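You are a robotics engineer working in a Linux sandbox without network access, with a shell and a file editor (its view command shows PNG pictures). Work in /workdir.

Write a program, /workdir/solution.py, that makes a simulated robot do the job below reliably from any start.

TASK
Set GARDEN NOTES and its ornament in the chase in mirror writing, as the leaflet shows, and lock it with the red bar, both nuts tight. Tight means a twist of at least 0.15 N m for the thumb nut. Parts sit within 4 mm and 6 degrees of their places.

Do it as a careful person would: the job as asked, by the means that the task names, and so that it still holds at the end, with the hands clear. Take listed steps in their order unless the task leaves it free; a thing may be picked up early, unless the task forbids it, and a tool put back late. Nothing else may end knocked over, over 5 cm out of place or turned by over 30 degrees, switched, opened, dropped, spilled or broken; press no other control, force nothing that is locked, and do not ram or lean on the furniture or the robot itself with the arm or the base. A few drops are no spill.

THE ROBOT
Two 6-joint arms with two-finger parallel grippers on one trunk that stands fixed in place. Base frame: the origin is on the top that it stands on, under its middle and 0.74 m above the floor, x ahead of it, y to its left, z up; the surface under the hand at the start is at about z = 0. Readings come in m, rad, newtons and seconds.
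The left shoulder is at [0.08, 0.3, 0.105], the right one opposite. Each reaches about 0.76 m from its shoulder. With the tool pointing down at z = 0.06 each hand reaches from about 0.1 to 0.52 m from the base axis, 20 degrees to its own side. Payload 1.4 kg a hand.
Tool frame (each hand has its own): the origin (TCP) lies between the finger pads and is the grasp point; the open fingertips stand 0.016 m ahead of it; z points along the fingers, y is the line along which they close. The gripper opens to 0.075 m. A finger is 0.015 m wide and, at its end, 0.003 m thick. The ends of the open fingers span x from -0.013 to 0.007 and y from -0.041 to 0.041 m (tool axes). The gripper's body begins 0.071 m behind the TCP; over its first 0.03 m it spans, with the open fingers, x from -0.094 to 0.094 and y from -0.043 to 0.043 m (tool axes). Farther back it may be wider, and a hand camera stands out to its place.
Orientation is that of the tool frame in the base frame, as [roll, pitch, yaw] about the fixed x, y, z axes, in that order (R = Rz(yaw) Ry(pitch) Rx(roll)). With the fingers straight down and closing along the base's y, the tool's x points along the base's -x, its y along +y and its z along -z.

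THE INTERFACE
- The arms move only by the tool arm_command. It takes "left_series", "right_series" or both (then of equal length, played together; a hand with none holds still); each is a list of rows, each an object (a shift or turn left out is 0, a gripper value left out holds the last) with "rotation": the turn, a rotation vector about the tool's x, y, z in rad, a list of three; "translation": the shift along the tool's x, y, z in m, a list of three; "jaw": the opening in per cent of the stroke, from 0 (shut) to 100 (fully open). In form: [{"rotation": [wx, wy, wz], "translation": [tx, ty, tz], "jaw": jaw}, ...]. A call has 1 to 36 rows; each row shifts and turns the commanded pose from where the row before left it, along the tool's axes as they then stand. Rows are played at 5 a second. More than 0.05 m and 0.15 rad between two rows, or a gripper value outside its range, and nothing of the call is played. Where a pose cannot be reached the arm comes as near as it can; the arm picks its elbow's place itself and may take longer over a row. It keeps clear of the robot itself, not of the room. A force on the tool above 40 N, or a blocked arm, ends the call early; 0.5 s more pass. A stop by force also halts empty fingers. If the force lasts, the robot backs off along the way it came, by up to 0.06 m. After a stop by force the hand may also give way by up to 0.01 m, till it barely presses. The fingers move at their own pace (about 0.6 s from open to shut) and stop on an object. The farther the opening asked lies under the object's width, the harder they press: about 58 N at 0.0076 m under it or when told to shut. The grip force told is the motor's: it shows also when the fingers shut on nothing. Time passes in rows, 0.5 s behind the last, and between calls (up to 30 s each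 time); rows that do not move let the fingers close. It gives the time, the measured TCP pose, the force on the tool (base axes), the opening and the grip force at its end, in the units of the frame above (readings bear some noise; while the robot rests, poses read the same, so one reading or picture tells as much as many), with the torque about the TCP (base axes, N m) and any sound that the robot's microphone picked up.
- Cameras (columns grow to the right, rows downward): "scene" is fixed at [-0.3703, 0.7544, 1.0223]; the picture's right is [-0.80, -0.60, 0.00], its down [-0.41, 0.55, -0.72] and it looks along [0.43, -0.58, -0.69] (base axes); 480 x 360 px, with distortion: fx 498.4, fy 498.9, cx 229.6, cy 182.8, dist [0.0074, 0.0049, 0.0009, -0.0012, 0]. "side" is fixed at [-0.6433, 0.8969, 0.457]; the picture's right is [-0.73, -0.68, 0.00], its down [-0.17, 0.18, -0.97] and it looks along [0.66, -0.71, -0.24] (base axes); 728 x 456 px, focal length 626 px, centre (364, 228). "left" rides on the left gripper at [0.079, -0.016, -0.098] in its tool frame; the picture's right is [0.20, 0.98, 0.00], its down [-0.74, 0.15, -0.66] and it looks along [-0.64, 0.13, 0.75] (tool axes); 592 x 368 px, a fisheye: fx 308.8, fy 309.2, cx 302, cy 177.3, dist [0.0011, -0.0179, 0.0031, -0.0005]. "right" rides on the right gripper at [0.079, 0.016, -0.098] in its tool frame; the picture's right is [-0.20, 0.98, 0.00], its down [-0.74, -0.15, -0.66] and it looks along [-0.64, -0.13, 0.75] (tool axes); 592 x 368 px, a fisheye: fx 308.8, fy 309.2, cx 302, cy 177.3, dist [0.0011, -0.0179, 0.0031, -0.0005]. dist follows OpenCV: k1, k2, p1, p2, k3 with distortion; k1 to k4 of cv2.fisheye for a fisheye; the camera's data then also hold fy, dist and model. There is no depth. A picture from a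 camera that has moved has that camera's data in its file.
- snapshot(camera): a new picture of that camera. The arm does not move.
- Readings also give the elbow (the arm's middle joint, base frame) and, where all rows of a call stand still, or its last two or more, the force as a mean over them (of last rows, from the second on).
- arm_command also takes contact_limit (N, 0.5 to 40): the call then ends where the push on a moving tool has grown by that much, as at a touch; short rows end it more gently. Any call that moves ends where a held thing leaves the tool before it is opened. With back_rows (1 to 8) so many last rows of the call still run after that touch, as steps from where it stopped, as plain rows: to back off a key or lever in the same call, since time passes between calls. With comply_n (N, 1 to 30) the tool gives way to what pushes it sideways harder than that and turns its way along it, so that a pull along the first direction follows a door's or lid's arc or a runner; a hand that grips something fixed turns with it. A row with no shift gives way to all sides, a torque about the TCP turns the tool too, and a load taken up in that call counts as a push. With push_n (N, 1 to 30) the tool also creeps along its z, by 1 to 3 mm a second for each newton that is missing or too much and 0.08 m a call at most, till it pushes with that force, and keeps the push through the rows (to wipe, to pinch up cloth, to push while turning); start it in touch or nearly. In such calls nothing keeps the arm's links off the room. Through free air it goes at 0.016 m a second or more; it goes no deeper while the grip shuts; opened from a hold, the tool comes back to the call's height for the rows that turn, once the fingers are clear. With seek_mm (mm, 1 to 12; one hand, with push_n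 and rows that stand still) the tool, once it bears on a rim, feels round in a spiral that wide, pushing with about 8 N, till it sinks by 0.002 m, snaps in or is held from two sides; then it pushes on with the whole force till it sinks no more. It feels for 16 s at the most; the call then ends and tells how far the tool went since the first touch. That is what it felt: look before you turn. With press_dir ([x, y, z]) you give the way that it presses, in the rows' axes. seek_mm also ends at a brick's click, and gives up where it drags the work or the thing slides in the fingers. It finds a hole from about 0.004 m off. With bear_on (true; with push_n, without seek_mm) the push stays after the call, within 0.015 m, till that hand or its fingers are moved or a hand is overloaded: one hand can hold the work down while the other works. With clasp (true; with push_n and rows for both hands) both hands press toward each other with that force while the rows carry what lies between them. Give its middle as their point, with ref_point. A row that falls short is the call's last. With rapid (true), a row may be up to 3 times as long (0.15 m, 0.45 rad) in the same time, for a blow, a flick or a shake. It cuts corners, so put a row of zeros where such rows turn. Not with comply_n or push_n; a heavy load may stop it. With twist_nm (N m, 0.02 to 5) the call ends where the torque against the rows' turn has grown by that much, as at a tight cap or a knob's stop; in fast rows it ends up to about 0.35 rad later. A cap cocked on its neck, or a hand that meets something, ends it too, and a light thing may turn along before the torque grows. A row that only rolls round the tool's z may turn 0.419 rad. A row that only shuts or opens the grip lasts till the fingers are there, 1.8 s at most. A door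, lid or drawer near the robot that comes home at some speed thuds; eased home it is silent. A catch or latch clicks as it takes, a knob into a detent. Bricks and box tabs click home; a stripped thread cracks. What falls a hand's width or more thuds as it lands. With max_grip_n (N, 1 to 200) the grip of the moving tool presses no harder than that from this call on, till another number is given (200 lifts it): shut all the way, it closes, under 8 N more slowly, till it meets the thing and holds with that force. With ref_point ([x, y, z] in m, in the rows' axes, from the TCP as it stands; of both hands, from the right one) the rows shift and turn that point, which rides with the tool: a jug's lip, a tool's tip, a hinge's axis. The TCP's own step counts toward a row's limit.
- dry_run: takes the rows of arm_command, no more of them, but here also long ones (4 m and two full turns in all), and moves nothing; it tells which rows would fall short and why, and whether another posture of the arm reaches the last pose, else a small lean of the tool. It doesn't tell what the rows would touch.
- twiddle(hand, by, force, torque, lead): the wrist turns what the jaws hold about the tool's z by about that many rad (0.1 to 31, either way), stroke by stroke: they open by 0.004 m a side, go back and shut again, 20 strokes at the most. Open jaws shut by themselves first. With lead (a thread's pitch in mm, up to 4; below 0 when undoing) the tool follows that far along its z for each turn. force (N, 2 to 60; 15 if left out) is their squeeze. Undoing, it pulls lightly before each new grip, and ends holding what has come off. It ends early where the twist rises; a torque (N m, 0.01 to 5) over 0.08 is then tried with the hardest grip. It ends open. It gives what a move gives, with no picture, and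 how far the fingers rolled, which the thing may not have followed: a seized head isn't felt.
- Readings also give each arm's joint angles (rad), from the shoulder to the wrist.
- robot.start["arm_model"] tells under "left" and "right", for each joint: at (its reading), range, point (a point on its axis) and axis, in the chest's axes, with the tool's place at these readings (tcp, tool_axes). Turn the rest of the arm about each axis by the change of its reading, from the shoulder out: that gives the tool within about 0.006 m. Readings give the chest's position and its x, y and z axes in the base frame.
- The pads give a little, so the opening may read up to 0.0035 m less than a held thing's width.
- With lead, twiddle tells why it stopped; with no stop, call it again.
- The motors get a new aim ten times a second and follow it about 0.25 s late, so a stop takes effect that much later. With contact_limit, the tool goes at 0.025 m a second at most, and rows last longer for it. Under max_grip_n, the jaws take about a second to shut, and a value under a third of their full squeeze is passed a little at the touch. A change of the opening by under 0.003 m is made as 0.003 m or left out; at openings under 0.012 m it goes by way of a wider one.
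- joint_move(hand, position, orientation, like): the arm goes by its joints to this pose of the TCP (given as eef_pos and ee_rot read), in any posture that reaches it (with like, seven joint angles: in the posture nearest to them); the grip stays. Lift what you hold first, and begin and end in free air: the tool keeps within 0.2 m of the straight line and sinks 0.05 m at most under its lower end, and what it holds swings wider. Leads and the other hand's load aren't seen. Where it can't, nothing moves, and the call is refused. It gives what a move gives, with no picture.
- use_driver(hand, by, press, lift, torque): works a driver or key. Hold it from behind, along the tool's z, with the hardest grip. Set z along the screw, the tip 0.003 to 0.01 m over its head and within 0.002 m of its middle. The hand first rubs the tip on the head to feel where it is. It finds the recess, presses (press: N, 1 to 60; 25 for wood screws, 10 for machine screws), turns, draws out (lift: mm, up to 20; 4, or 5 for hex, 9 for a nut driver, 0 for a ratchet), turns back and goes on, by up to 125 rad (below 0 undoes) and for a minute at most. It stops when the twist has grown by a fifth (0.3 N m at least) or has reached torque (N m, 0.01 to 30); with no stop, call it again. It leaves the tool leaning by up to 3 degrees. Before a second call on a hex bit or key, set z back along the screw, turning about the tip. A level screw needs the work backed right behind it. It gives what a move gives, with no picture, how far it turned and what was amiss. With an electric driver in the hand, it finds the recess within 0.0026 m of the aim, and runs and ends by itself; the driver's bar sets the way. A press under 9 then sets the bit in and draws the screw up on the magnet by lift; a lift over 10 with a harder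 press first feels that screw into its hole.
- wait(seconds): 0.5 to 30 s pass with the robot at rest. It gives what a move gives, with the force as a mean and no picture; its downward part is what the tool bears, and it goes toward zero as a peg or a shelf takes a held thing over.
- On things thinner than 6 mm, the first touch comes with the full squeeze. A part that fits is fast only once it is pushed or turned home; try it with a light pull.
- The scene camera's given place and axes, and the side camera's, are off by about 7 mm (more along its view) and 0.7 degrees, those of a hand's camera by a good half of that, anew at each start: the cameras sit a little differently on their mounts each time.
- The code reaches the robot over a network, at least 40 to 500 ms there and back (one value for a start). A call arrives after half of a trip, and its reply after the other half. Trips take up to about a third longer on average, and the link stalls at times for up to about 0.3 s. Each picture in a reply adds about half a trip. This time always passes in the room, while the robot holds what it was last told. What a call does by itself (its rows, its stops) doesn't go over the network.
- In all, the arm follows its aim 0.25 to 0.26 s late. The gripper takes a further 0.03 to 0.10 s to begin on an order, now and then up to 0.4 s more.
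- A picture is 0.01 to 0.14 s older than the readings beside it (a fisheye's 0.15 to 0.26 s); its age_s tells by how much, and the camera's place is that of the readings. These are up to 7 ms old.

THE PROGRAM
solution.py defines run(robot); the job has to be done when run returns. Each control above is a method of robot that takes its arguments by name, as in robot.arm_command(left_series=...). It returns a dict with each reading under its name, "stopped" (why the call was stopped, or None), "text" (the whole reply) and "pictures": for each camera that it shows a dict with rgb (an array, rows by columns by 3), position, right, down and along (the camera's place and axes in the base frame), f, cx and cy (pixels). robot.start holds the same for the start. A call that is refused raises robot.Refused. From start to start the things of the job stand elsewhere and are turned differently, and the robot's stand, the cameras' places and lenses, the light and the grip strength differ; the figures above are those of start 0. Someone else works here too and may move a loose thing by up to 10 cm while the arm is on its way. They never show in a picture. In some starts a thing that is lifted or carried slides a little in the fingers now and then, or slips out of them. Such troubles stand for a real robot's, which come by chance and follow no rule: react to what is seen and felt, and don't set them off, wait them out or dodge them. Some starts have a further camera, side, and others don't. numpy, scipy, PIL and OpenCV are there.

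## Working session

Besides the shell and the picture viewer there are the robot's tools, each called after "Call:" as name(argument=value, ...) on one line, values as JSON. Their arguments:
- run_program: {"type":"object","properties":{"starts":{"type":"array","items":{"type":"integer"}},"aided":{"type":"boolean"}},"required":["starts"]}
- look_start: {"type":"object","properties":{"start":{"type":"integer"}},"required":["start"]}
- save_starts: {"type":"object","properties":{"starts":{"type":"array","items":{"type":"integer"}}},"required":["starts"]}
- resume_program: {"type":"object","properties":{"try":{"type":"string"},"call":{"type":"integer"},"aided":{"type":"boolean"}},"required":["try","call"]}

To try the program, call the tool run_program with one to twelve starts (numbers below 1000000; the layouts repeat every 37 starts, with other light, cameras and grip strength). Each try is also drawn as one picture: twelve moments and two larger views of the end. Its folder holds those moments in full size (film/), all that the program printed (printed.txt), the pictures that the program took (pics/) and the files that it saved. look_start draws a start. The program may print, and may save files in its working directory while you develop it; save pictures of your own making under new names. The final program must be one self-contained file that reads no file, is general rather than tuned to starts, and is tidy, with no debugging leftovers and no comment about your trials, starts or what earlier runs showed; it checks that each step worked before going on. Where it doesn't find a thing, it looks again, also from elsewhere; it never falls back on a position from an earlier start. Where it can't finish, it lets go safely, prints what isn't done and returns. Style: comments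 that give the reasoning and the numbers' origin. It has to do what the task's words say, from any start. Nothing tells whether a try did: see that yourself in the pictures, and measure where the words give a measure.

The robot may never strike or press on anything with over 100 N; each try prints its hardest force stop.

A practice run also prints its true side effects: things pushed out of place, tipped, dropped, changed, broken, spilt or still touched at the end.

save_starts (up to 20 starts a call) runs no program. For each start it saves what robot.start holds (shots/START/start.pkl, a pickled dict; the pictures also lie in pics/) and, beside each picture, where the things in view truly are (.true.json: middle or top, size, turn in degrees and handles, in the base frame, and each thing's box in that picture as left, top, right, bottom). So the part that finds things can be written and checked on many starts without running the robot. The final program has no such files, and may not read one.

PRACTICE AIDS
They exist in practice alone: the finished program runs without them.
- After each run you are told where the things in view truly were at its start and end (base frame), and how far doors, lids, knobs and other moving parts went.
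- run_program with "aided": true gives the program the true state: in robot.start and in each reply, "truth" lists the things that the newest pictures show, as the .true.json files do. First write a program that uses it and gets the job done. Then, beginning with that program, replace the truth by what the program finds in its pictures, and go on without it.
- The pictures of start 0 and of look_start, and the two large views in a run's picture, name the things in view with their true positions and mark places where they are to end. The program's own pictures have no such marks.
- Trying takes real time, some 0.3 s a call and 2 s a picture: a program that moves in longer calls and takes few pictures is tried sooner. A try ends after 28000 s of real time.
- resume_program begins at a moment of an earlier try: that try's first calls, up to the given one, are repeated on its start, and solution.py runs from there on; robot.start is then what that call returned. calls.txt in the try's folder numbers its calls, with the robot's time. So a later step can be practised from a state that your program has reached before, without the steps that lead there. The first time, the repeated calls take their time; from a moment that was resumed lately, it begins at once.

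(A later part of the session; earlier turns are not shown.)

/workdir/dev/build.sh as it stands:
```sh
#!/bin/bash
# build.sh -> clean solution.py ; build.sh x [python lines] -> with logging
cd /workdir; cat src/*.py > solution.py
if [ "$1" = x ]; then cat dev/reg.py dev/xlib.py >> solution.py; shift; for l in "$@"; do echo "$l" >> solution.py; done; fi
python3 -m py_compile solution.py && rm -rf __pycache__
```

```bash
cd /workdir; cat src/h_move.py src/k_hand.py
```

```text
# ---------------------------------------------------------------- moving

# How far each joint rests from its aim through friction, as its readings show.
DEAD_BAND = np.array([2.5, 6, 5, 9.5, 6.5, 10]) * 1e-3


def line(start, end, pace, least):
    """Poses from start to end in steps of at most pace, and of 3.5 rad for each metre of it; more than least of them."""
    step = step_of(inverse(start) @ end)
    count = int(max(length(step[:3]) / pace, length(step[3:]) / 3.5 / pace, least)) + 1
    return [start @ pose_of(step * (i + 1) / count) for i in range(count)]


def raised(pose, height):
    return shift(z=height) @ pose


class Arm(ArmModel):
    """Moves a hand to true poses."""

    def __init__(self, name, robot):
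        super().__init__(name)
        self.robot, self.reply, self.held, self.grip = robot, robot.start, None, None
        self.read(robot.start)
        self.aim, self.trim = self.motor_pose(self.joints), np.zeros(6)
        self.other, self.idled, self.casts, self.barred = None, True, [], []

    def motor_pose(self, joints):
        return self.foot @ chain(joints)[-1]

    def take_in(self, reply):
        """While one hand is commanded, the other's commanded pose sinks to its measured one."""
        self.reply, self.other.idled = reply, True
        self.read(reply)
        self.other.read(reply)

    def reset_aim(self):
        """Rows count from the commanded pose, which a stop, falling short or idling leave unknown; so set it anew."""
        self.aim, self.idled = self.motor_pose(self.joints), False
        try:
            self.take_in(self.robot.joint_move(
                hand=self.name, position=self.aim[:3, 3].tolist(), like=list(self.reply[self.name + "_joint angles"]),
                orientation=Rotation.from_matrix(self.aim[:3, :3]).as_euler("xyz").tolist()))
        except self.robot.Refused as refusal:
            print("The aim could not be set anew:", refusal)

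    def play(self, aims=(), jaw=None, rest=0, **options):
        """Send the motors through these poses, one to a row. True if they stopped early, as the options ask."""
        aims = list(aims)
        aims += [aims[-1] if aims else self.aim] * rest
        for first in range(0, len(aims), 36):
            rows = []
            for aim in aims[first:first + 36]:
                step = step_of(inverse(self.aim) @ aim)
                rows.append({"translation": step[:3].tolist(), "rotation": step[3:].tolist()})
                self.aim = aim
            if jaw is not None:
                rows[0]["jaw"] = float(np.clip(jaw / STROKE * 100, 0, 100))
            try:
                self.take_in(self.robot.arm_command(**{self.name + "_series": rows}, **options))
            except self.robot.Refused as refusal:
                self.idled = True
                raise Trouble(str(refusal)) from None
            stopped = self.reply["stopped"]
            if stopped or "push_n" in options or "out of reach" in self.reply["text"]:
                self.reset_aim()
            if self.held and not self.holds(self.grip):
                raise Trouble(f"the {self.held.kind} has slipped")
            if stopped and not options:
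                raise Trouble(stopped)
            if stopped:
                return True
        return False

    def holds(self, grip):
        """The pads give by up to 3.5 mm."""
        return -0.004 < self.width - grip.span < 0.002

    def aims_for(self, postures, pace):
        if self.idled:
            self.reset_aim()
        aims, before = [self.aim], self.joints
        for joints in postures:
            # The joints that bear the arm trail their aims unequally, so at speed the hand sinks off its way.
            rows = np.abs(joints - before)[1:4].max() / 0.12
            aims += line(aims[-1], self.motor_pose(joints + self.trim), pace, rows)
            before = joints
        return aims[1:]

    def reach(self, tool):
        joints = self.joints_for(tool)
        if leeway(joints).min() < -0.01:
            raise Trouble(f"the {self.name} hand can't reach there")
        return joints

    def glide(self, *tools, pace=0.02, **options):
        """Go straight from one true pose to the next."""
        return self.play(self.aims_for(map(self.reach, tools), pace), **options)

    def shake(self, tool, strength=1.8):
        """Go there and shake the joints ever less, so that friction leaves them near their aims."""
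        joints = self.reach(tool)
        shakes = [joints + DEAD_BAND * size * (-1) ** i for i, size in enumerate(np.linspace(strength, 0.8, 6))]
        self.play(self.aims_for([joints, *shakes, joints], 0.02))

    def settle(self, tool, within=0.0015, tries=4):
        """In free air: the joints stick about 1 mm off at random, so shake again till the hand is near enough."""
        for _ in range(tries):
            self.shake(tool)
            error = length((self.pose - tool)[:3, 3] * [1, 1, 0.7])
            if error < 0.006:
                self.trim = 0.9 * self.trim + 0.3 * (self.reach(tool) - self.joints)
            else:
                self.reset_aim()
            if error < within:
                return
        if error > 0.005:
            self.barred.append(tool)
            raise Trouble(f"the {self.name} hand stays {error / MM:.0f} mm short")

    def descend(self, tool, within=0.0025):
        """Go down gently, each joint aimed ahead by what friction holds it back. Returns how high it is held up, if at all.

        Friction alone can stop the move once; what stops it twice is in the way."""
        for limit in (7, 10):
            joints = self.reach(tool)
            ahead = np.clip((joints - self.joints) / 2, -DEAD_BAND, DEAD_BAND)
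            stopped = self.play(self.aims_for([self.joints + ahead, joints + ahead], 0.005), contact_limit=limit)
            if not stopped or (self.pose - tool)[Z, 3] < within:
                return 0
        return (self.pose - tool)[Z, 3]

    def lower(self, tool, within=0.0025):
        if high := self.descend(tool, within):
            raise Trouble(f"something is in the way, {high / MM:.0f} mm too high")

    def rise(self, height):
        """Go straight up, as far as the joints allow."""
        joints = np.clip(self.joints_for(raised(self.pose, height)), LOWEST, HIGHEST)
        self.play(self.aims_for([joints], 0.012), rest=1)

    def posture_over(self, tool, points):
        """The posture nearest to a pose. A joint at its limit lets the hand sink, so it is aimed higher till the
        lowest of these points on it is where it should be."""
        lowest = apply(tool, points)[:, Z].min()
        for _ in range(8):
            joints = np.clip(self.joints_for(tool), LOWEST + 0.02, HIGHEST - 0.02)
            sag = lowest - apply(self.tool_at(joints), points)[:, Z].min()
            if sag < 0.002:
                break
            tool = raised(tool, 1.3 * sag)
        return joints

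    def arc(self, tool, points, dip, bow, begin, end):
        """Postures on a way round the arm's foot to this pose, with what the hand holds kept level.

        The way runs 10 mm higher than its ends, drawn in by dip and bowed to the left by bow. The hand turns
        between the shares begin and end."""
        ends = []
        for pose in (self.pose, tool):
            x, y, z = pose[:3, 3] - self.foot[:3, 3]
            heading, yaw = np.arctan2(y, x), np.arctan2(-pose[0, 1], pose[1, 1])
            lean = step_of(turn(Z, -yaw) @ pose @ DOWN)[3:]
            ends.append(np.r_[np.hypot(x, y), heading, z, wrap(yaw - heading), lean])
        change = np.abs(ends[1] - ends[0])
        way = change[0] + 2 * abs(dip) + 0.3 * change[1] + 2 * bow
        count = int(max(way, change[2], (change[1] + length(change[3:]) / (end - begin)) / 3.5) / 0.035) + 3
        postures = []
        for share in np.linspace(0, 1, count + 1)[1:]:
            radius, heading, z = (ends[0] + (ends[1] - ends[0]) * share)[:3]
            roll, *lean = (ends[0] + (ends[1] - ends[0]) * np.interp(share, (begin, end), (0, 1)))[3:]
            bulge = min(1, 3.5 * share, 3.5 - 3.5 * share)
            radius -= min(dip * bulge, max(0, radius - 0.2))
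            heading += bow * bulge / radius
            z += 0.01 * (share < 1)
            pose = self.foot @ turn(Z, heading) @ shift(radius, 0, z) @ turn(Z, roll) @ pose_of([0, 0, 0, *lean]) @ DOWN
            postures.append(self.posture_over(pose, points))
        return postures


# ---------------------------------------------------------------- handling

class Handler:
    """Finds parts, takes them up and puts them down, with one hand at a time."""

    def __init__(self, robot):
        self.scene = Scene(robot)
        self.banned, self.lenses = [], {}

    @property
    def chase(self):
        for chase in self.scene.of_kind("chase"):
            return chase
        raise Trouble("the chase is not to be found")

    def park(self, arm):
        if np.abs(arm.joints - PARKED).max() > 0.1:
            arm.play(arm.aims_for(Room(self.scene).way(arm, arm.tool_at(PARKED)), 0.04))

    def travel(self, arm, tool, jaw=None):
        """Two still rows end the way, because a picture is up to 0.26 s older than the readings."""
        for other in self.scene.arms:
            if other is not arm:
                self.park(other)
        arm.play(arm.aims_for(Room(self.scene).way(arm, tool), 0.04), jaw=jaw, rest=2)

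    def prepare(self):
        """Find each camera's place on its hand from two pictures, and shut the jaws, which then hide less."""
        for arm in self.scene.arms:
            # The fingers may start just over something, or on either side of it.
            arm.rise(0.2 - arm.pose[Z, 3])
            self.park(arm)
            arm.play(jaw=STROKE, rest=2)
            lens = self.lenses[arm] = self.scene.snapshot(arm)
            fit_mount(arm, [View(self.scene.robot.start["pictures"][arm.name]), lens])
            arm.play(jaw=0, rest=1)
            lens.hide_robot(arm)
            self.scene.mind(arm.foot[:3, 3], 0.58, np.clip(4 * GRID[..., X], 0, 0.4) + 0.1 * (GRID[..., X] > 0))

    def missing(self, kinds):
        for thing in self.scene.things:
            if thing.sure and thing.kind in kinds and thing not in self.scene.fixed:
                kinds = kinds[:kinds.index(thing.kind)] + kinds[kinds.index(thing.kind) + 1:]
        return kinds

    def glance(self, interest, postures):
        """Look from the safe posture that shows most of what is of interest, and strike it off the list."""
        scene, room = self.scene, Room(self.scene)

        def worth(entry):
            arm, joints = entry
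            # The wall's place is still rough in the first pictures.
            risk = room.risk(arm, joints, 0, [(0, 0, TIP)], 0.05)
            shown = well_within(self.lenses[arm].shows(GRID[::2, ::2], arm.tool_at(joints) @ arm.mount)[1], 2 * CELL)
            effort = 4 + np.abs(joints - arm.joints).max()
            return (risk < 3) * np.exp(-risk) * (1e-6 + interest[shown].sum()) / effort

        arm, joints = postures.pop(np.argmax([worth(entry) for entry in postures]))
        try:
            self.travel(arm, arm.tool_at(joints), jaw=0)
        except Trouble as trouble:
            if any(arm.held for arm in scene.arms):
                raise
            return print("On the way to a look:", trouble)
        view = scene.look(arm, SHAPES, reaches=(10, 6, 4, 2))
        # What the arms have hidden is less worth another look, too.
        scene.interest[well_within(self.lenses[arm].shows(GRID, view.camera)[1])] *= 0.3

    def lookouts(self):
        leans = [(side, lean * DEG) for side in (-1, 1) for lean in (0, 25)] + [(0, 0)]
        return [(arm, posture(arm.sign * heading * DEG, shoulder, *lean)) for arm in self.scene.arms
                for heading in range(-75, 76, 15) for shoulder in (-0.33, 0.05, 0.24) for lean in leans]

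    def survey(self, kinds, looks=25):
        """Look round till a part is known for each of these kinds."""
        scene, grid, postures = self.scene, GRID[::2, ::2], self.lookouts()
        for _ in range(looks):
            missing = set(self.missing(kinds))
            if not missing:
                break
            # The parts lie together, so what is missing is likely near what is found, where there is room for it.
            apart = np.min([length(grid - thing.pose[:3, 3]) for thing in scene.things] or [1], 0)
            interest = scene.interest[:, ::2, ::2] * (0.1 + np.exp(-(apart / 0.2) ** 2)) * (grid[..., Y] > scene.wall() - 0.1)
            interest[0] *= bool(missing - LONG)
            interest[1] *= 5.0 ** -np.sign(cv2.erode(scene.bare, disc(0.02))[::2, ::2])
            interest[1] *= apart > min([SHAPES[kind][0].high[Y] + 0.02 for kind in missing & LONG], default=9)
            for thing in scene.things:
                if not thing.sure:
                    interest[0] += 3 * (length(grid - thing.pose[:3, 3]) < 0.03)
            self.glance(interest, postures)

    def sound_wall(self):
        """Look along the right edge of what is known, till the wall is seen or too far off to matter."""
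        grid, postures = GRID[::2, ::2], self.lookouts()
        for _ in range(5):
            if not self.scene.wall_feet() and self.scene.wall() > self.scene.rightmost() - 0.15:
                beyond = (np.abs(grid[..., Y] - self.scene.wall() + 0.08) < 0.06) & (np.abs(grid[..., X] - 0.28) < 0.2)
                self.glance(np.array([beyond, 0 * beyond], float), postures)

    def review(self, thing):
        """Where the last picture leaves a part in doubt, look from elsewhere. True if it is confirmed."""
        near, postures = length(GRID[::2, ::2] - thing.pose[:3, 3]) < 0.04, self.lookouts()
        for _ in range(3):
            if thing in self.scene.things and not thing.confirmed:
                self.scene.loosen(thing, sliding(0.003, 0.03))
                self.glance(np.array([near, near], float), postures)
        if thing in self.scene.things and not thing.confirmed:
            self.scene.lose(thing)
        return thing in self.scene.things

    def find(self, kind):
        self.survey([kind])
        if self.missing([kind]):
            raise Trouble(f"no {kind} is to be found")
        return [thing for thing in self.scene.loose() if thing.kind == kind and thing.sure]

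    def confirm(self, arm, thing):
        """Look at a part that the hand is about to take."""
        before = thing.pose
        view = self.scene.look(arm)
        if thing in self.scene.things and not thing.confirmed:
            self.scene.lose(thing)
            self.scene.seek(arm, view, [thing.kind])
        if thing not in self.scene.things or before[:3, X] @ thing.pose[:3, X] < 0:
            self.banned.clear()
            raise Trouble(f"the {thing.kind} does not lie as it seemed to")

    def take(self, move):
        arm, thing, grip = move.arm, move.thing, move.grip

        def grasp():
            return thing.pose @ move.symmetry @ grip.pose

        # The grip counts as failed till the part is safely put somewhere.
        self.banned.append((arm, *grip[2:]))
        # The last look is from 35 mm over the table, where the fingertips still clear every part.
        over = 0.035 - TIP_HEIGHT[thing.kind] * MM + (thing.parent is not None) * FLOOR * MM
        self.travel(arm, raised(grasp(), CARRY - 0.005), jaw=grip.span + OPENING)
        for _ in range(4):
            arm.shake(raised(grasp(), over))
            self.confirm(arm, thing)
            if length((arm.pose - raised(grasp(), over))[:3, 3]) < 0.004:
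                break
        if length((arm.pose - grasp())[:2, 3]) > 0.002:
            arm.settle(raised(grasp(), over), 0.002)
        arm.lower(grasp())
        arm.settle(grasp(), 0.0013)
        arm.play(jaw=0, rest=2)
        if not arm.holds(grip):
            arm.play(jaw=grip.span + OPENING, rest=2)
            self.scene.loosen(thing, lying(0.005, 0.2))
            raise Trouble(f"the jaws missed the {thing.kind}")
        # The jaws centre and square the part; along their faces it stays as it lay.
        off = step_of(grip.pose @ inverse(arm.pose) @ thing.pose @ move.symmetry)
        local = inverse(grip.pose) @ pose_of(off)
        local = pose_of(step_of(local @ grip.pose) * [1, 0, 1, 0, 1, 0]) @ inverse(grip.pose)
        self.scene.put(thing, arm, local, [0.0007] * 3 + [0.012] * 3)
        arm.held, arm.grip = thing, grip
        arm.rise(CARRY)

    def follow(self, arm):
        """Look at the held part and at where it goes. It may have slid in the fingers since the last look."""
        scene, thing = self.scene, arm.held
        before = thing.support
        scene.look(arm)
        if thing.support < max(0.55, before - 0.12):
            along, about = np.abs(thing.local[Y, :3]) < 0.7, np.abs(thing.local[Y, :3]) > 0.7
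            scene.loosen(thing, np.r_[0.005 * along, 0.15 * about])
            scene.update(arm, scene.views[arm], (24, 16, 10, 6, 4, 2))

    def carry(self, arm, goal):
        """A long part that has tipped in the fingers must be seen before it comes lower."""
        self.travel(arm, goal @ inverse(arm.held.local))
        if arm.held.kind in ("stick", "bar"):
            self.follow(arm)

    def let_go(self, arm, parent, opening):
        """Open and rise. The part drops to the table or to the chase's floor."""
        thing, arm.held = arm.held, None
        arm.play(jaw=arm.grip.span + opening, rest=2)
        local = level(inverse(parent.pose) @ thing.pose, FLOOR * MM) if parent else level(thing.pose, 0)
        self.scene.put(thing, parent, local, lying(0.002, 0.03))
        arm.rise(CARRY - 0.01)

    def release(self, arm, parent, opening=OPENING):
        self.let_go(arm, parent, opening)
        self.scene.look(arm, reaches=(10, 6, 4, 2))

    def put_down(self, arm, spot):
        self.carry(arm, raised(spot, CARRY))
        # No part is thinner than 10 mm, so a touch within 8 mm is the table's.
        arm.lower(raised(spot, -0.001) @ inverse(arm.held.local), 0.008)
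        self.release(arm, None)

    def free_hand(self, arm):
        """After a trouble: be clear of the parts, with nothing in the hand."""
        thing = arm.held
        if thing and not arm.holds(arm.grip):
            arm.held = None
            self.scene.lose(thing)
            self.banned.clear()
        low = arm.pose[Z, 3] < CARRY + 0.025
        if (thing or low) and not arm.held and arm.reply[arm.name + "_grasp_force"] > 3:
            arm.play(jaw=arm.width + 0.008, rest=2)
        if low:
            arm.rise(CARRY + 0.03 - arm.pose[Z, 3])
        if arm.held:
            room = Room(self.scene)
            spots = itertools.islice(room.spots(thing.kind, thing.pose, thing.pose), 300)
            costs = [(room.setting_down(arm, spot, arm.grip) + detour, spot) for spot, detour in spots]
            if not costs:
                raise Trouble(f"there is no room to put the {thing.kind} down")
            self.put_down(arm, min(costs, key=lambda entry: entry[0])[1])
```

```bash
cd /workdir; cat src/a_head.py src/c_parts.py src/i_look.py
```

```text
"""Set GARDEN NOTES and its leaf in the chase in mirror writing and lock it with the red bar.

The hands lie centimetres and degrees from where they are read, while a row of type has 2 mm of play.
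So every hand picture is matched against models of the parts, and one filter learns from it both where
the parts are and how each arm errs. The last millimetre is left to the walls and the neighbours.

Lengths are in m and angles in rad, except in tables marked mm. A pose is a 4 x 4 matrix.
"""
import functools
import itertools
from collections import Counter, namedtuple

import cv2
import numpy as np
from scipy.spatial.transform import Rotation

MM = 1e-3
DEG = np.pi / 180
X, Y, Z = range(3)


class Trouble(Exception):
    """A step has not worked."""


# ---------------------------------------------------------------- poses

def shift(x=0.0, y=0.0, z=0.0):
    pose = np.eye(4)
    pose[:3, 3] = x, y, z
    return pose


def turn(axis, angle):
    pose = np.eye(4)
    i, j = (axis + 1) % 3, (axis + 2) % 3
    pose[i, i] = pose[j, j] = np.cos(angle)
    pose[j, i] = np.sin(angle)
    pose[i, j] = -pose[j, i]
    return pose


def pose_of(step):
    """The pose for a shift and a rotation vector."""
    pose = shift(*step[:3])
    pose[:3, :3] = cv2.Rodrigues(np.array(step[3:], float))[0]
    return pose


def step_of(pose):
    """The shift and the rotation vector of a pose."""
    return np.r_[pose[:3, 3], Rotation.from_matrix(pose[:3, :3]).as_rotvec()]


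def inverse(pose):
    back = np.eye(4)
    back[:3, :3] = pose[:3, :3].T
    back[:3, 3] = -pose[:3, 3] @ pose[:3, :3]
    return back


def apply(pose, points):
    return points @ pose[:3, :3].T + pose[:3, 3]


def yaw_of(pose):
    return np.arctan2(pose[1, 0], pose[0, 0])


def level(pose, height):
    """The pose of a part that is let go there and comes to lie flat."""
    return shift(*pose[:2, 3], height) @ turn(Z, yaw_of(pose))


def wrap(angle, period=2 * np.pi):
    return (angle + period / 2) % period - period / 2


def length(vectors):
    return np.linalg.norm(vectors, axis=-1)


WIDTH = dict(N=32, E=20, D=26, R=24, A=30, G=27, leaf=35, S=21, T=23, O=29)
BLOCK_LENGTH, BLOCK_BODY, BLOCK_TOP = 34, 20.4, 23.3
STICK_LENGTH, STICK_WIDTH, STICK_TOP = 160, 21, 12.8
BAR_WIDTH, BAR_TOP, BAR_HOLE = 24, 9.8, 3.4
NUT_RADIUS, NUT_BOSS, NUT_TOP, NUT_HOLE = 11, 3.2, 12, 3.1
# The chase, from its middle: outer half sizes, inner faces of the side and head walls, where the side walls end.
CHASE_X, CHASE_Y, SIDE, HEAD, WALL_END = 91, 85.2, 80.9, 75.1, -56
FLOOR, WALL_TOP = 7.6, 17.2
STUD_X, STUD_Y, STUD_RADIUS, STUD_TOP = 55, -69, 3, 26.6

TABLE, WOOD, INK, STICK, RED, BRASS, PLATE, WALL, HOLE, STEEL = range(10)

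# Pictures are balanced so that the table is grey. For each pair of materials (inside an outline, outside it),
# the mix of R, G, B that is higher inside. Mixes of colour, not of brightness, are blind to shadows and gloss.
YELLOWER, BRIGHTER, REDDER = np.array([3, 0, -2.1]), np.array([0.5, 0.5, 0.5]), np.array([1, -1.8, 0.3])
CONTRAST = np.zeros((10, 10, 3))
CONTRAST[(INK, PLATE, WALL), TABLE] = CONTRAST[INK, (WOOD, STICK)] = -YELLOWER
CONTRAST[np.ix_((WOOD, STICK, BRASS), (PLATE, WALL))] = YELLOWER
CONTRAST[np.ix_((INK, WALL), (PLATE,))] = -BRIGHTER
CONTRAST[STICK, TABLE] = 3.3, -3.7, 0
CONTRAST[RED, (TABLE, PLATE)] = REDDER
CONTRAST[BRASS, TABLE] = 0.5, 0.8, -1.8
CONTRAST[BRASS, RED] = 0, 1.8, -1.5
CONTRAST[HOLE, (RED, BRASS)] = -1.5, 0, 0


def rectangle(x0, x1, y0, y1):
    return np.array([(x1, y1), (x0, y1), (x0, y0), (x1, y0)], float)


def circle(x, y, radius, corners=20):
    angles = np.arange(corners) * 2 * np.pi / corners
    return np.c_[x + radius * np.cos(angles), y + radius * np.sin(angles)]


class Prism:
    """An upright solid of one material, given in mm, with a point every so often along its outline."""

    def __init__(self, loops, foot, top, material, spacing):
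        self.loops, self.material = loops, material
        starts = np.vstack(loops)
        sides = np.vstack([np.roll(loop, -1, 0) for loop in loops]) - starts
        self.low, self.high = np.r_[starts.min(0), foot] * MM, np.r_[starts.max(0), top] * MM
        self.plan = None
        if len(starts) > 4:
            self.plan = np.zeros(np.ceil(np.ptp(starts, axis=0) * 5)[::-1].astype(int) + 2, np.uint8)
            cv2.fillPoly(self.plan, [np.int32((loop - starts.min(0)) * 80) for loop in loops], 1, shift=4)
        counts = np.ceil(length(sides) / spacing).astype(int)
        self.side = np.repeat(np.arange(len(starts)), counts)
        self.share = np.concatenate([(np.arange(n) + 0.5) / n for n in counts])
        self.outline = (starts[self.side] + sides[self.side] * self.share[:, None]) * MM
        self.tangent = (sides / length(sides)[:, None])[self.side]
        self.quarter = np.rint(np.arctan2(*self.tangent.T) / (np.pi / 2)) % 4

    def silhouette(self, eye):
        """Outline points, tangents and quarters: at the foot where the side faces the eye, else at the top.

        The plate's side mirrors the table, so its foot does not show."""
        facing = ((eye[:2] - self.outline) * self.tangent[:, ::-1]) @ [1, -1] > 0
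        height = np.where(facing, self.low[Z], self.high[Z])
        k = ~facing if self.material == PLATE else slice(None)
        return np.c_[self.outline, height][k], np.c_[self.tangent, 0 * height][k], self.quarter[k]

    def hit(self, eye, rays):
        """How far each ray runs till it meets the prism."""
        a, b = (self.low - eye) / rays, (self.high - eye) / rays
        enter, leave = np.minimum(a, b).max(1), np.maximum(a, b).min(1)
        reach = np.where((0 < enter) & (enter < leave), enter, np.inf)
        k = np.flatnonzero(reach < np.inf)
        if self.plan is not None and len(k):
            steps = np.linspace(enter[k], leave[k], 7).T
            cells = np.rint((eye[:2] + steps[..., None] * rays[k, None, :2] - self.low[:2]) * 5000).astype(int)
            reach[k] = np.where(self.plan[cells[..., 1], cells[..., 0]], steps, np.inf).min(1)
        return reach


def make_shapes():
    shapes = {}
    for kind, width in WIDTH.items():
        loops = [np.array([p.split(",") for p in loop.split()], float) for loop in GLYPHS[kind].split("|")]
        body = rectangle(-width / 2, width / 2, -BLOCK_LENGTH / 2, BLOCK_LENGTH / 2)
        shapes[kind] = [Prism([body], 0, BLOCK_BODY, WOOD, 3), Prism(loops, BLOCK_BODY, BLOCK_TOP, INK, 1.5)]
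    half = STICK_LENGTH / 2
    shapes["stick"] = [Prism([rectangle(-half, half, -STICK_WIDTH / 2, STICK_WIDTH / 2)], 0, STICK_TOP, STICK, 3)]
    shapes["bar"] = [Prism([rectangle(-half, half, -BAR_WIDTH / 2, BAR_WIDTH / 2)], 0, BAR_TOP, RED, 3)]
    shapes["bar"] += [Prism([circle(x, 0, BAR_HOLE, 12)], BAR_TOP, BAR_TOP + 0.01, HOLE, 3) for x in (-STUD_X, STUD_X)]
    shapes["nut"] = [Prism([circle(0, 0, NUT_RADIUS, 28)], NUT_BOSS, NUT_TOP, BRASS, 3),
                     Prism([circle(0, 0, NUT_HOLE, 12)], NUT_TOP, NUT_TOP + 0.01, HOLE, 3)]
    walls = [(-CHASE_X, -SIDE, WALL_END, CHASE_Y), (SIDE, CHASE_X, WALL_END, CHASE_Y), (-SIDE, SIDE, HEAD, CHASE_Y)]
    shapes["chase"] = [Prism([rectangle(-CHASE_X, CHASE_X, -CHASE_Y, CHASE_Y)], 0, FLOOR, PLATE, 4)]
    shapes["chase"] += [Prism([circle(x, STUD_Y, STUD_RADIUS, 4)], FLOOR, STUD_TOP, STEEL, 6) for x in (-STUD_X, STUD_X)]
    shapes["chase"] += [Prism([rectangle(*wall)], FLOOR, WALL_TOP, WALL, 4) for wall in walls]
    return shapes


SHAPES = make_shapes()
LONG = {"stick", "bar", "chase"}
# The turn after which a part is the same again.
PERIOD = {kind: np.pi if kind in ("N", "O", "stick", "bar") else 2 * np.pi for kind in SHAPES}
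PERIOD["nut"] = DEG


def footprint(kind):
    x, y = SHAPES[kind][0].high[:2]
    return np.c_[rectangle(-x, x, -y, y), np.zeros(4)]


def crown(kind):
    return np.array([0, 0, SHAPES[kind][-1].high[Z]])


# ---------------------------------------------------------------- looking

# The table within the arms' reach, as a map with a cell for each centimetre.
CELL, CORNER = 0.01, np.array([-0.1, -0.9])
GRID = np.stack([*np.meshgrid(CORNER[X] + CELL * np.arange(90), CORNER[Y] + CELL * np.arange(180)), np.zeros((180, 90))], -1)

# The table before the arms, and the strip in which the wall on the right is sought, with a cell for each 3 mm across.
AHEAD = GRID[50:130, 15:60]
STRIP = np.stack(np.broadcast_arrays(np.arange(0.05, 0.5, 0.01)[:, None], np.arange(-0.37, -0.95, -0.003), 0), -1)


def disc(radius):
    return cv2.getStructuringElement(cv2.MORPH_ELLIPSE, (2 * round(radius / CELL) + 1,) * 2)


def well_within(shown, cell=CELL):
    """Where the middle of a small part, and of a long one, may lie for a picture to show enough of it."""
    return np.array([cv2.erode(np.uint8(shown), disc(radius * CELL / cell)) for radius in (0.02, 0.06)]) > 0


def on_map(image, points, outside=0):
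    return View.pick(image, (points[..., :2] - CORNER) / CELL, outside)


class Scene(World):
    """The tracked world, and how pictures add parts to it and take them out."""

    def __init__(self, robot):
        super().__init__([Arm(name, robot) for name in ("right", "left")])
        self.arms[0].other, self.arms[1].other = self.arms[::-1]
        self.robot, self.views, self.fixed, self.wall_rays, self.astray = robot, {}, [], [], set()
        # Where parts have lain, where the table is seen to be bare (above 0) or not, and what is worth a look
        # for a small part and for a long one.
        self.used, self.bare = np.zeros(GRID.shape[:2], np.uint8), np.zeros(GRID.shape[:2], np.float32)
        self.interest = np.zeros((2, *GRID.shape[:2]))

    def of_kind(self, kind):
        return [thing for thing in self.things if thing.kind == kind]

    def loose(self):
        return [t for t in self.things if t.kind != "chase" and t not in self.fixed and t.parent not in self.arms]

    def mind(self, place, radius, weight):
        self.interest = np.maximum(self.interest, weight * (length(GRID[..., :2] - place[:2]) < radius))

    def lose(self, thing):
        """It is not where it was; it can have been moved by 10 cm. Gone astray from a hand or in the chase, it may
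        lie among others or on top of them."""
        if thing.sure:
            self.mind(thing.pose[:3, 3], 0.13, 3)
            self.bare[length(GRID - thing.pose[:3, 3]) < 0.13] = 0
            if thing.parent:
                self.astray.add(thing.kind)
        self.remove(thing)

    def snapshot(self, arm):
        return View(self.robot.snapshot(camera=arm.name)["pictures"][arm.name])

    def look(self, arm, search=(), reaches=(6, 4, 2)):
        """Take a picture and track; search it for these kinds, and for any that are not where they were."""
        view = self.views[arm] = self.snapshot(arm)
        self.age_slack(arm)
        view.hide_robot(arm, self.arms)
        view.camera = arm.pose @ arm.mount
        if view.camera[Z, 3] > 0.22 or not arm.casts:
            arm.casts += view.cast_over(AHEAD)
        view.rgb /= np.median(arm.casts or [np.ones(3)], 0).astype(np.float32)
        self.seek_wall(arm, view)
        view.paint_over(self.wall() + 0.015)
        self.absorb(arm, view, sight(view, search), reaches)
        gone = [t for t in self.loose() if t.shown > 0.6 * t.outline and t.support < (0.33 if t.sure else 0.55)
                and view.shows(t.pose[None, None, :3, 3], view.camera)[1].all()]
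        for thing in gone:
            self.lose(thing)
        if sought := {thing.kind for thing in gone} | self.astray.intersection(search):
            self.seek(arm, view, sought)
        for thing in self.fixed:
            thing.doubted |= thing.kind in WIDTH and thing.shown > 0.5 * thing.outline and thing.support < 0.45
        for thing in self.loose():
            if thing.kind == "S" and thing.confirmed:
                self.vote_on(thing, view)
        self.chart(arm, view)
        return view

    def seek(self, arm, view, kinds):
        """Search a picture once more, for what is lost among the known parts."""
        known = [thing for thing in self.things if thing.kind in WIDTH and thing.confirmed and thing is not arm.held]
        self.absorb(arm, view, sight(view, kinds, known), (6, 4, 2))

    def vote_on(self, thing, view):
        """The bows of the S differ by only 1.2 mm, so all pictures vote on which way round it lies, near ones more."""
        upright, turned = (raggedness(view, thing.kind, thing.pose @ turn(Z, angle)) for angle in (0, np.pi))
        thing.votes += np.nan_to_num(turned - upright) / length((thing.pose - view.camera)[:3, 3]) ** 2
        if thing.votes < 0:
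            thing.votes = -thing.votes
            self.turn_round(thing)

    def seek_wall(self, arm, view):
        """The wall is bluer than the table by about 0.15. Keep the rays to its foot, where the hue steps up for good."""
        pixels, good = view.shows(STRIP, view.camera)
        r, _, b = cv2.split(View.pick(cv2.blur(view.rgb, (3, 3)), pixels))
        hues = np.where(good, (b - r) / (b + r + 6), np.nan)
        means = np.lib.stride_tricks.sliding_window_view(hues, 5, 1).mean(2)
        before, behind, far = means[:, :-12], means[:, 5:-7], means[:, 12:]
        steps = np.where((np.abs(before) < 0.08) & (np.minimum(behind, far) - before > 0.07), behind - before, 0)
        rows = np.flatnonzero(steps.max(1) > 0)
        if len(rows) >= 8:
            columns = steps.argmax(1)[rows] + 4
            rays = view.rays((pixels[rows, columns] + pixels[rows, columns + 1]) / 2)
            self.wall_rays = self.wall_rays[-11:] + [(arm, arm.joints, rays)]

    def rightmost(self):
        """The least y of the parts, and of the room that the right arm has at its start."""
        return min([apply(thing.pose, footprint(thing.kind))[:, Y].min() for thing in self.things if thing.sure] + [-0.41])

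    def wall_feet(self):
        """The y of points on the wall's foot. Its rays are laid on the table anew, as the arms' errors get better known."""
        feet, limit = [], self.rightmost() + 0.015
        for arm, joints, rays in self.wall_rays:
            camera = arm.tool_at(joints) @ arm.mount
            rays = rays @ camera[:3, :3].T
            feet += [y for y in camera[Y, 3] - camera[Z, 3] * rays[:, Y] / rays[:, Z] if y < limit]
        return feet if len(feet) >= 15 else []

    def wall(self):
        """The wall's y. Till it is seen, it may stand right behind the parts or the bare table."""
        return np.median(self.wall_feet() or min([self.rightmost() - 0.01, *GRID[(self.bare > 0).sum(1) > 12, 0, Y] + 0.04]))

    def chart(self, arm, view):
        """Enter in the maps what the picture shows."""
        pixels, good = view.shows(GRID, view.camera)
        self.interest[well_within(good)] *= 0.3
        covered = np.zeros(good.shape, np.uint8)
        covered[good] = cast(self.things, self.poses_in(arm), view.rays(pixels[good]))[2] >= 0
        good &= cv2.dilate(covered, disc(CELL)) == 0
        r, g, b = cv2.split(View.pick(cv2.blur(view.rgb, (3, 3)), pixels))
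        plain = (np.abs(r - b) < 0.11 * (r + b)) & (np.abs(r - g) < 0.05 * (r + g))
        self.bare = np.clip(self.bare + np.float32(good * (2 * plain - 1)), -2, 2)
        for thing in self.things:
            if thing.sure and thing.parent is None:
                corners = (apply(thing.pose, footprint(thing.kind))[:, :2] - CORNER) / CELL
                cv2.fillConvexPoly(self.used, np.int32(np.rint(corners)), 1)

    def pair_up(self, arm, view, sighted):
        """Which known thing is each sighted part? All pairs must agree on how far the arm errs.

        Where several agree on more than the filter thinks possible, the filter is wrong about the arm."""
        poses, sensitivity, pairs = self.poses_in(arm), arm.sensitivity(), []
        for kind, pose, _ in sighted:
            pixel = view.project(apply(inverse(view.camera) @ pose, crown(kind)))
            for thing in self.of_kind(kind):
                index = self.things.index(thing)
                points = np.tile(apply(poses[index], crown(kind)), (2, 1))
                rows = self.rows(arm, sensitivity, poses, points, view.slopes(points, np.eye(2)), np.full(2, index))
                near = length(pixel - view.project(points[0])) < 12 + 3 * np.sqrt(np.trace(rows @ self.covariance @ rows.T))
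                off = (on_plane(view, pixel, thing) - thing.pose[:3, 3])[:2]
                if length(off) < 0.1 and abs(wrap(yaw_of(thing.pose) - yaw_of(pose), min(PERIOD[kind], np.pi))) < 15 * DEG:
                    pairs.append((thing, pixel, off, near))
        groups = [([pair for pair in pairs if length(pair[2] - off) < 0.022], length(off)) for _, _, off, _ in pairs]
        group = max(groups, key=lambda group: len(group[0]) - group[1], default=[[]])[0]
        expected = [pair for pair in group if pair[3]]
        if len(group) > 2 * len(expected) + 1:
            self.loosen(arm, arm.SPREAD)
            expected = group
        return [(thing, crown(thing.kind), pixel) for thing, pixel, _, _ in expected]

    def absorb(self, arm, view, sighted, reaches):
        """Update from a picture, and take in the sighted parts that are new."""
        first = view.camera
        self.update(arm, view, reaches, self.pair_up(arm, view, sighted))
        new = []
        for kind, pose, share in sorted(sighted, key=lambda entry: entry[0] != "chase"):
            pose = view.camera @ inverse(first) @ pose
            pixel = view.project(apply(inverse(view.camera) @ pose, crown(kind)))
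            thing = Thing(kind, turn(Z, yaw_of(pose)))
            thing.local[:2, 3] = on_plane(view, pixel, thing)[:2]
            if share > 0.58 and self.admit(thing, pixel, share, view, pose):
                new.append((thing, crown(kind), pixel))
        if new:
            self.update(arm, view, reaches, new)
        for thing, _, _ in new:
            if not thing.confirmed:
                self.remove(thing)

    def admit(self, thing, pixel, share, view, fitted):
        """Add a sighted part, unless a known one at its place fits the picture as well."""
        if thing.kind == "chase" and self.of_kind("chase"):
            return False
        rivals = [t for t in self.things if "chase" not in (t.kind, thing.kind)
                  and length((on_plane(view, pixel, t) - t.pose[:3, 3])[:2]) < 0.016]
        for rival in rivals:
            if rival not in self.loose() or rival.confirmed and try_out(view, rival.kind, rival.pose)[0] > share - 0.05:
                return False
        for rival in rivals:
            self.remove(rival)
        for chase in self.of_kind("chase"):
            # What lies within the chase's outline lies on its floor.
            raised_thing = Thing(thing.kind, shift(z=FLOOR * MM))
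            local = inverse(chase.pose) @ shift(*on_plane(view, pixel, raised_thing)[:2]) @ turn(Z, yaw_of(thing.pose))
            if np.all(np.abs(local[:2, 3]) < np.array([SIDE, CHASE_Y]) * MM):
                thing.parent, thing.local = chase, shift(*local[:2, 3], FLOOR * MM) @ turn(Z, yaw_of(local))
        for content in self.things if thing.kind == "chase" else ():
            if content.parent and content.parent not in self.arms:
                content.parent = thing
        self.add(thing, lying(0.03, 0.1))
        if thing.kind in self.astray:
            # A nut's outline hardly tells its tilt.
            tilt = 0 if thing.kind == "nut" else 0.06
            thing.local = thing.local @ inverse(thing.pose) @ (fitted if tilt else level(fitted, fitted[Z, 3]))
            self.loosen(thing, [0, 0, 0.01, tilt, tilt, 0])
        return True


def on_plane(view, pixel, thing):
    """Where a pixel's ray meets the level of the thing's top."""
    eye, ray = view.camera[:3, 3], view.camera[:3, :3] @ view.rays(pixel)
    return eye + ray * (apply(thing.pose, crown(thing.kind))[Z] - eye[Z]) / ray[Z]
```

```bash
cd /workdir; cat dev/fake.py dev/xlib.py; nproc
```

```text
# offline logic/planner check with perfect kinematics and perception. usage: fake.py starts...
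exec(open('/workdir/dev/S.py').read())
import json
WALLS=pickle.load(open('/workdir/keep/walls.pkl','rb'))
class Fake:
    class Refused(Exception): pass
    def __init__(s,k):
        s.start=pickle.load(open(f'/workdir/shots/{k}/start.pkl','rb'));s.t=0;s.looks=0
        T=json.load(open(f'/workdir/shots/{k}/pics/000_scene.true.json'))['things']
        s.truth=[(kind_of(t),tpose(t)) for t in T];s.m={h:ArmModel(h) for h in('right','left')}
        for m in s.m.values(): m.read(s.start);m.aim=m.foot@chain(m.joints)[-1]
        rng=np.random.default_rng(k);need=['nut','nut']+[x for x in('bar','R') if x not in[a for a,_ in s.truth]]
        P=np.array([p[:2,3] for _,p in s.truth])
        for kind in need:
            while True:
                w=rng.dirichlet(np.ones(len(P))*.15);p=shift(*(w@P+rng.normal(0,.03,2)).clip(-1,.46))@turn(Z,rng.uniform(0,6.3));pts=apply(p,outline_points(kind))
                if pts[:,1].min()>WALLS[k%37][0]+.03 and all((np.abs(apply(inverse(q),pts))[:,:2]-SHAPES[kk][0].high[:2]).max(1).min()>.02 for kk,q in s.truth): break
            s.truth.append((kind,p))
        s.spun=0;s.far=0;s.wall=WALLS[k%37][0];s.near=(9,);s.leaf=(9,);s.seen=False
    def reply(s,stopped=None):
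        r=dict(stopped=stopped,time=s.t,text='')
        for h,m in s.m.items():
            q=m.joints;r[h+'_joint angles']=[m.sign*q[0],q[1],0,q[2],q[3],m.sign*q[4]+np.pi/2,m.sign*q[5]];r[h+'_gripper_width']=m.width;r[h+'_grasp_force']=0
        return r
    def joint_move(s,hand,**k): m=s.m[hand];m.aim=m.foot@chain(m.joints)[-1];return s.reply()
    def arm_command(s,left_series=None,right_series=None,**o):
        h='left' if left_series else 'right';m=s.m[h];rows=left_series or right_series;assert 0<len(rows)<=36;s.t+=.8
        for r in rows:
            assert length(np.array(r['translation']))<=.05 and length(np.array(r['rotation']))<=.15,r
            m.aim=m.aim@pose_of(np.r_[r['translation'],r['rotation']]);s.t+=max(.2,length(np.array(r['translation']))/.025*('contact_limit' in o))
            q=solve_joints(inverse(m.foot)@m.aim);s.far=min(s.far,leeway(q).min());m.joints=q
            P=apply(m.aim,np.vstack([body_points(round(m.width,3),m.sign),finger_points(round(m.width,3))]));B=m.balls(q)[6:20]
            s.near=min(s.near,(min(P[:,1].min(),(B[:,1]-B[:,3]).min())-s.wall,OUT[-1] if OUT else ''))
            if len(rows)>2 and sys._getframe(2).f_code.co_name in('travel','park'):
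                A=[a for a in SC[0].arms if a.name==h][0] if SC[0] else None
                s.leaf=min(s.leaf,(min(P[:,2].min(),apply(m.aim@A.held.local,footprint(A.held.kind))[:,2].min() if A and A.held else 9),OUT[-1] if OUT else ''))
            if 'jaw' in r:
                m.width=r['jaw']*STROKE/100;s.t+=.6
                if r['jaw']==0 and SC[0]:
                    for t in sorted(SC[0].things,key=lambda t:-length((t.pose-m.aim@shift(z=TIP))[:2,3])*(.3 if t.kind in LONG and t.parent is None and abs((inverse(t.pose)@m.aim@shift(z=TIP))[1,3])<.006 else 1)):
                        if t.kind!='chase' and length((t.pose-m.aim)[:2,3])<(.065 if t.kind in LONG and t not in SC[0].fixed and t.parent is None else .016) and abs(m.aim[2,3]-t.pose[2,3])<.034:
                            c=np.abs((inverse(m.aim)@t.pose)[1,:2]);m.width=2*SHAPES[t.kind][0].high[c.argmax()]-.0007
            if 'twist_nm' in o:
                nut=min(SC[0].of_kind('nut'),key=lambda t:length((t.pose-m.aim)[:2,3]))
                if nut.local[2,3]<(FLOOR+BAR_TOP+.3)*MM: return s.reply('twist')
        return s.reply()
    def snapshot(s,camera): return dict(pictures=s.start['pictures'])
SC=[None];ALL=os.environ.get('ALL')
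def look(self,arm,search=(),reaches=()):
    SC[0]=self;R=self.robot;R.t+=.6;R.looks+=1
    v=self.views.get(arm) or self.snapshot(arm);self.views[arm]=v;v.hide_robot(arm,self.arms);v.camera=arm.pose@arm.mount
    for e in list(R.truth):
        if search and v.shows(apply(e[1],outline_points(e[0])*.8)[None],v.camera)[1].mean()>(.7 if e[0]=='chase' else .9): self.add(Thing(*e),lying(.001,.01));R.truth=[x for x in R.truth if x is not e]
    for t in self.things:
        t.shown,t.support=50,.9
        if v.shows(t.pose[None,None,:3,3],v.camera)[1].all(): t.seen_from.append(v.camera[:3,3]);t.best=.9
    R.seen|=v.shows(np.array([[(x,R.wall-.03,0) for x in np.arange(.05,.5,.01)]]),v.camera)[1].sum()>15
    v.rgb[:]=100;self.chart(arm,v);self.bare[GRID[...,1]<R.wall]=0;return v
Scene.wall_feet=lambda s:[s.robot.wall]*int(s.robot.seen)
Scene.look=look;fit_mount=lambda *a:1;try_out=lambda *a:(1,None)
_take=Job.take
def take(self,m):
    OUT.append('%s:%s%d/%d%s=%.0f%s'%(m.thing.kind,m.arm.name[0],m.grip.quarter,round(m.grip.tilt/DEG),'s'*bool(m.grip.slide)+'L'*int(m.symmetry[2,2]<.99),m.cost,'' if m.spot is None else '>'));_take(self,m)
Job.take=take
_screw=Job.screw
def screw(self,arm,grip,nut,place,turns): OUT.append('(%.0f)'%(np.ptp(turns)/DEG));_screw(self,arm,grip,nut,place,turns)
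Job.screw=screw
_survey=Job.survey
def survey(self,e,n=25):
    a=self.scene.robot.looks;_survey(self,e,n);a=self.scene.robot.looks-a
    if a: OUT.append('survey%d'%a)
Job.survey=survey
for k in map(int,sys.argv[1:]):
    OUT=[];R=Fake(k);t=time.time();run(R);print(k,'t%.0f looks%d cpu%.0f lim%.2f wall%.0f low%.0f@%s |'%(R.t,R.looks,time.time()-t,R.far,R.near[0]*1e3,R.leaf[0]*1e3,R.leaf[1]),' '.join(o for o in OUT if '=' not in o or ALL or int(o.split('=')[1].strip('>'))>=6),'regrasps',sum('>' in o for o in OUT),flush=True)
LOGF=open('log.txt','a',buffering=1);JOB=[None];PLACE=[None]
_print=print;RT=[0,0,0];T0=time.time()
def note(*a): _print(*a,file=LOGF)
def print(*a): note('!!',*a);_print('[%d]'%JOB[0].scene.robot.n,*a)
def where():
    f=sys._getframe(2);n=[]
    while f and f.f_code.co_name!='run':
        if f.f_code.co_name not in('play','glide','g','look','snapshot','<listcomp>','fill','xfill','xlook'): n.append(f.f_code.co_name)
        f=f.f_back
    return '.'.join(n[:3][::-1])
CAP=6000
class Cap(BaseException): pass
_run=run
def run(robot):
    try: _run(robot)
    except Cap: _print('dev cap')
    note('END t %.0f real %.0f'%(JOB[0].scene.robot.t,time.time()-T0))
class Log:
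    def __init__(s,robot,n=0): s._r=robot;s.n=n;s.start=robot.start;s.Refused=robot.Refused;s.pic=None;s.truth=None;s.t=0
    def __getattr__(s,k):
        f=getattr(s._r,k)
        def g(**kw):
            s.n+=1;t0=time.time()
            if t0-T0>CAP: note('CAP');raise Cap()
            try: r=f(**kw)
            except s.Refused as e: note(s.n,where(),k,'REFUSED',e);raise
            RT[k=='snapshot']+=time.time()-t0;RT[2]+=k=='snapshot'
            if k=='snapshot': s.pic=r['pictures'][kw['camera']];s.truth=r.get('truth');return r
            h=kw.get('hand') or('left' if 'left_series' in kw else 'right');s.t=r['time']
            arm=[a for a in JOB[0].scene.arms if a.name==h][0];old=arm.joints,arm.width;arm.read(r)
            lag=(solve_joints(inverse(arm.foot)@arm.aim)-arm.joints)*1e3
            rel=''
            if PLACE[0] and JOB[0].scene.of_kind('chase'):
                p=inverse(JOB[0].at(PLACE[0]))@(arm.held.pose if arm.held else arm.pose)
                if length(p[:2,3])<.04: rel=('H' if arm.held else 'T')+str(step_of(p)*U6 if arm.held else p[:3,3]*1e3)
            note(s.n,'%.0f'%r['time'],h[0],where(),'' if k=='arm_command' else k,rel,'lag',lag.round().astype(int),'F',np.round(r[h+'_contact_force']).astype(int),'M%.2f'%r[h+'_moment'][2],'w%.1f'%(arm.width*1e3),('STOP '+r['stopped'][:110]) if r['stopped'] else '')
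            if 'push_n' in kw or r['stopped'] or 'short' in r['text']: _print(s.n,r['text'][:1500],file=open('texts.txt','a'))
            arm.joints,arm.width=old
            return r
        return g
_look=Scene.look
def xlook(self,arm,*a,**k):
    before=dumps(self);n0=set(self.things);v=_look(self,arm,*a,**k);R=self.robot
    pic=dict(R.pic);pic['rgb']=cv2.imencode('.png',pic['rgb'])[1]
    pickle.dump(dict(n=R.n,h=arm.name,pic=pic,truth=R.truth,before=before,args=(a,k),tag=where(),after=dumps(self)),open('looks.pkl','ab'))
    s=' '.join('%s%s:%d/%.2f'%(t.kind,'*' if t is arm.held else '' if t in n0 else '+',t.shown,t.support) for t in self.things if t is arm.held or t not in n0 or t.shown>=12 and(t.support<.6 or t.kind=='chase'))
    held='held'+str(step_of(arm.held.local@arm.grip.pose)*U6) if arm.held else ''
    note(R.n,'LOOK',arm.name[0],where(),len(self.things),s,held,'LOST '+' '.join(t.kind for t in n0 if t not in self.things) if n0-set(self.things) else '','wall%.0f'%(self.wall()*1e3) if 'glance' in where() else '')
    return v
Scene.look=xlook
_init=Job.__init__
def xinit(self,robot): JOB[0]=self;_init(self,robot if isinstance(robot,Log) else Log(robot))
Job.__init__=xinit
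_fill=Job.fill
SEEN={}
def xfill(self,places):
    place=places[0];R=self.scene.robot;i=len(self.scene.fixed);PLACE[0]=place;k=SEEN[i]=SEEN.get(i,-1)+1
    open('ck%02d%s.pkl'%(i,'_%d'%k if k else ''),'wb').write(dumps((self,R.n),True));note('=====',i,place.kind,'call',R.n,'t %.0f'%R.t,'real %.0f moves %.0f pics %.0f n %d cpu %.0f'%(time.time()-T0,*RT,time.process_time()))
    if i>LAST: raise Cap()
    _fill(self,places);t=self.scene.fixed[-1];note('DONE',i,place.kind,step_of(inverse(self.at(place))@t.pose)*U6,'%d/%.2f'%(t.shown,t.support))
_audit=Job.audit
def audit(self):
    old=list(self.scene.fixed);_audit(self)
    if len(old)>len(self.scene.fixed): t=old[len(self.scene.fixed)];print('AUDIT back to',len(self.scene.fixed),t.kind,t.doubted,self.misfit(t,PLACES[len(self.scene.fixed)]))
Job.audit=audit;Thing.doubted=False
Job.fill=xfill;LAST=99
_take=Job.take
def take(self,m):
    note('TAKE',m.thing.kind,m.arm.name,m.grip.quarter,round(m.grip.tilt/DEG),'s'*bool(m.grip.slide)+'L'*int(m.symmetry[2,2]<.99),'cost %.1f'%m.cost,m.thing.pose[:2,3]*1e3,'' if m.spot is None else 'spot%s'%(m.spot[:2,3]*1e3));_take(self,m)
Job.take=take
_fm=fit_mount
def fit_mount(arm,views): a=_fm(arm,views);note('mount',arm.name,'%.2f'%a,arm.mount[:3,3]*1e3);return a
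def resume(robot,run_dir,i):
    """use as run(): continue from checkpoint i of an earlier try"""
    R=Log(robot);job,R.n=loads(open(f'/workdir/runs/{run_dir}/ck{i}.pkl','rb').read(),R);JOB[0]=job
    try: job.work()
    except Cap: _print('dev cap');return
    job.withdraw()
2
```

```bash
cd /workdir; dev/build.sh x 'CAP=3600'; head -5 dev/S.py; (timeout 500 python3 dev/fake.py 33 34 36 20 2>&1 | tail -8) & (timeout 500 python3 dev/fake.py 0 1 2 27 2>&1 | tail -8); wait
```

```text
import glob,os
os.environ.setdefault('OMP_NUM_THREADS','1');os.environ.setdefault('OPENBLAS_NUM_THREADS','1')
for f in sorted(glob.glob('/workdir/src/*.py'))+['/workdir/dev/reg.py']: exec(compile(open(f).read(),f,'exec'))
def sheet(ims,n,f='/tmp/m1.png'):
    ims=list(ims)
The forme is set and locked.
33 t1316 looks93 cpu38 lim-0.00 wall10 low43@stick:r2/-8=2 | survey16 nut:l0/-16=10 (110) (230) regrasps 4
The forme is set and locked.
34 t1175 looks83 cpu20 lim-0.00 wall50 low43@stick:r0/0=1 | survey11 stick:l2/0=6> (240) (240) regrasps 2
The forme is set and locked.
36 t1311 looks96 cpu34 lim-0.00 wall49 low43@stick:l0/0=2 | survey19 (230) (230) regrasps 5
The forme is set and locked.
20 t1200 looks84 cpu25 lim0.00 wall124 low43@stick:r2/-8=3 | survey9 stick:l0/0=6> (230) nut:l0/0=6> (240) regrasps 3
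The forme is set and locked.
0 t1306 looks94 cpu39 lim-0.00 wall6 low43@stick:l0/-8=3 | survey17 N:r0/36=7 (240) (240) regrasps 5
The forme is set and locked.
1 t1244 looks89 cpu38 lim0.00 wall9 low43@stick:l0/-8=3 | survey18 (240) (240) regrasps 2
The forme is set and locked.
2 t1303 looks97 cpu32 lim-0.00 wall22 low43@stick:l0/-8=3 | survey24 A:r2/-32=6 (240) (240) regrasps 3
The forme is set and locked.
27 t1211 looks90 cpu27 lim-0.00 wall32 low43@stick:r2/0=2 | survey19 O:r1/32=7> (240) (240) regrasps 2
```

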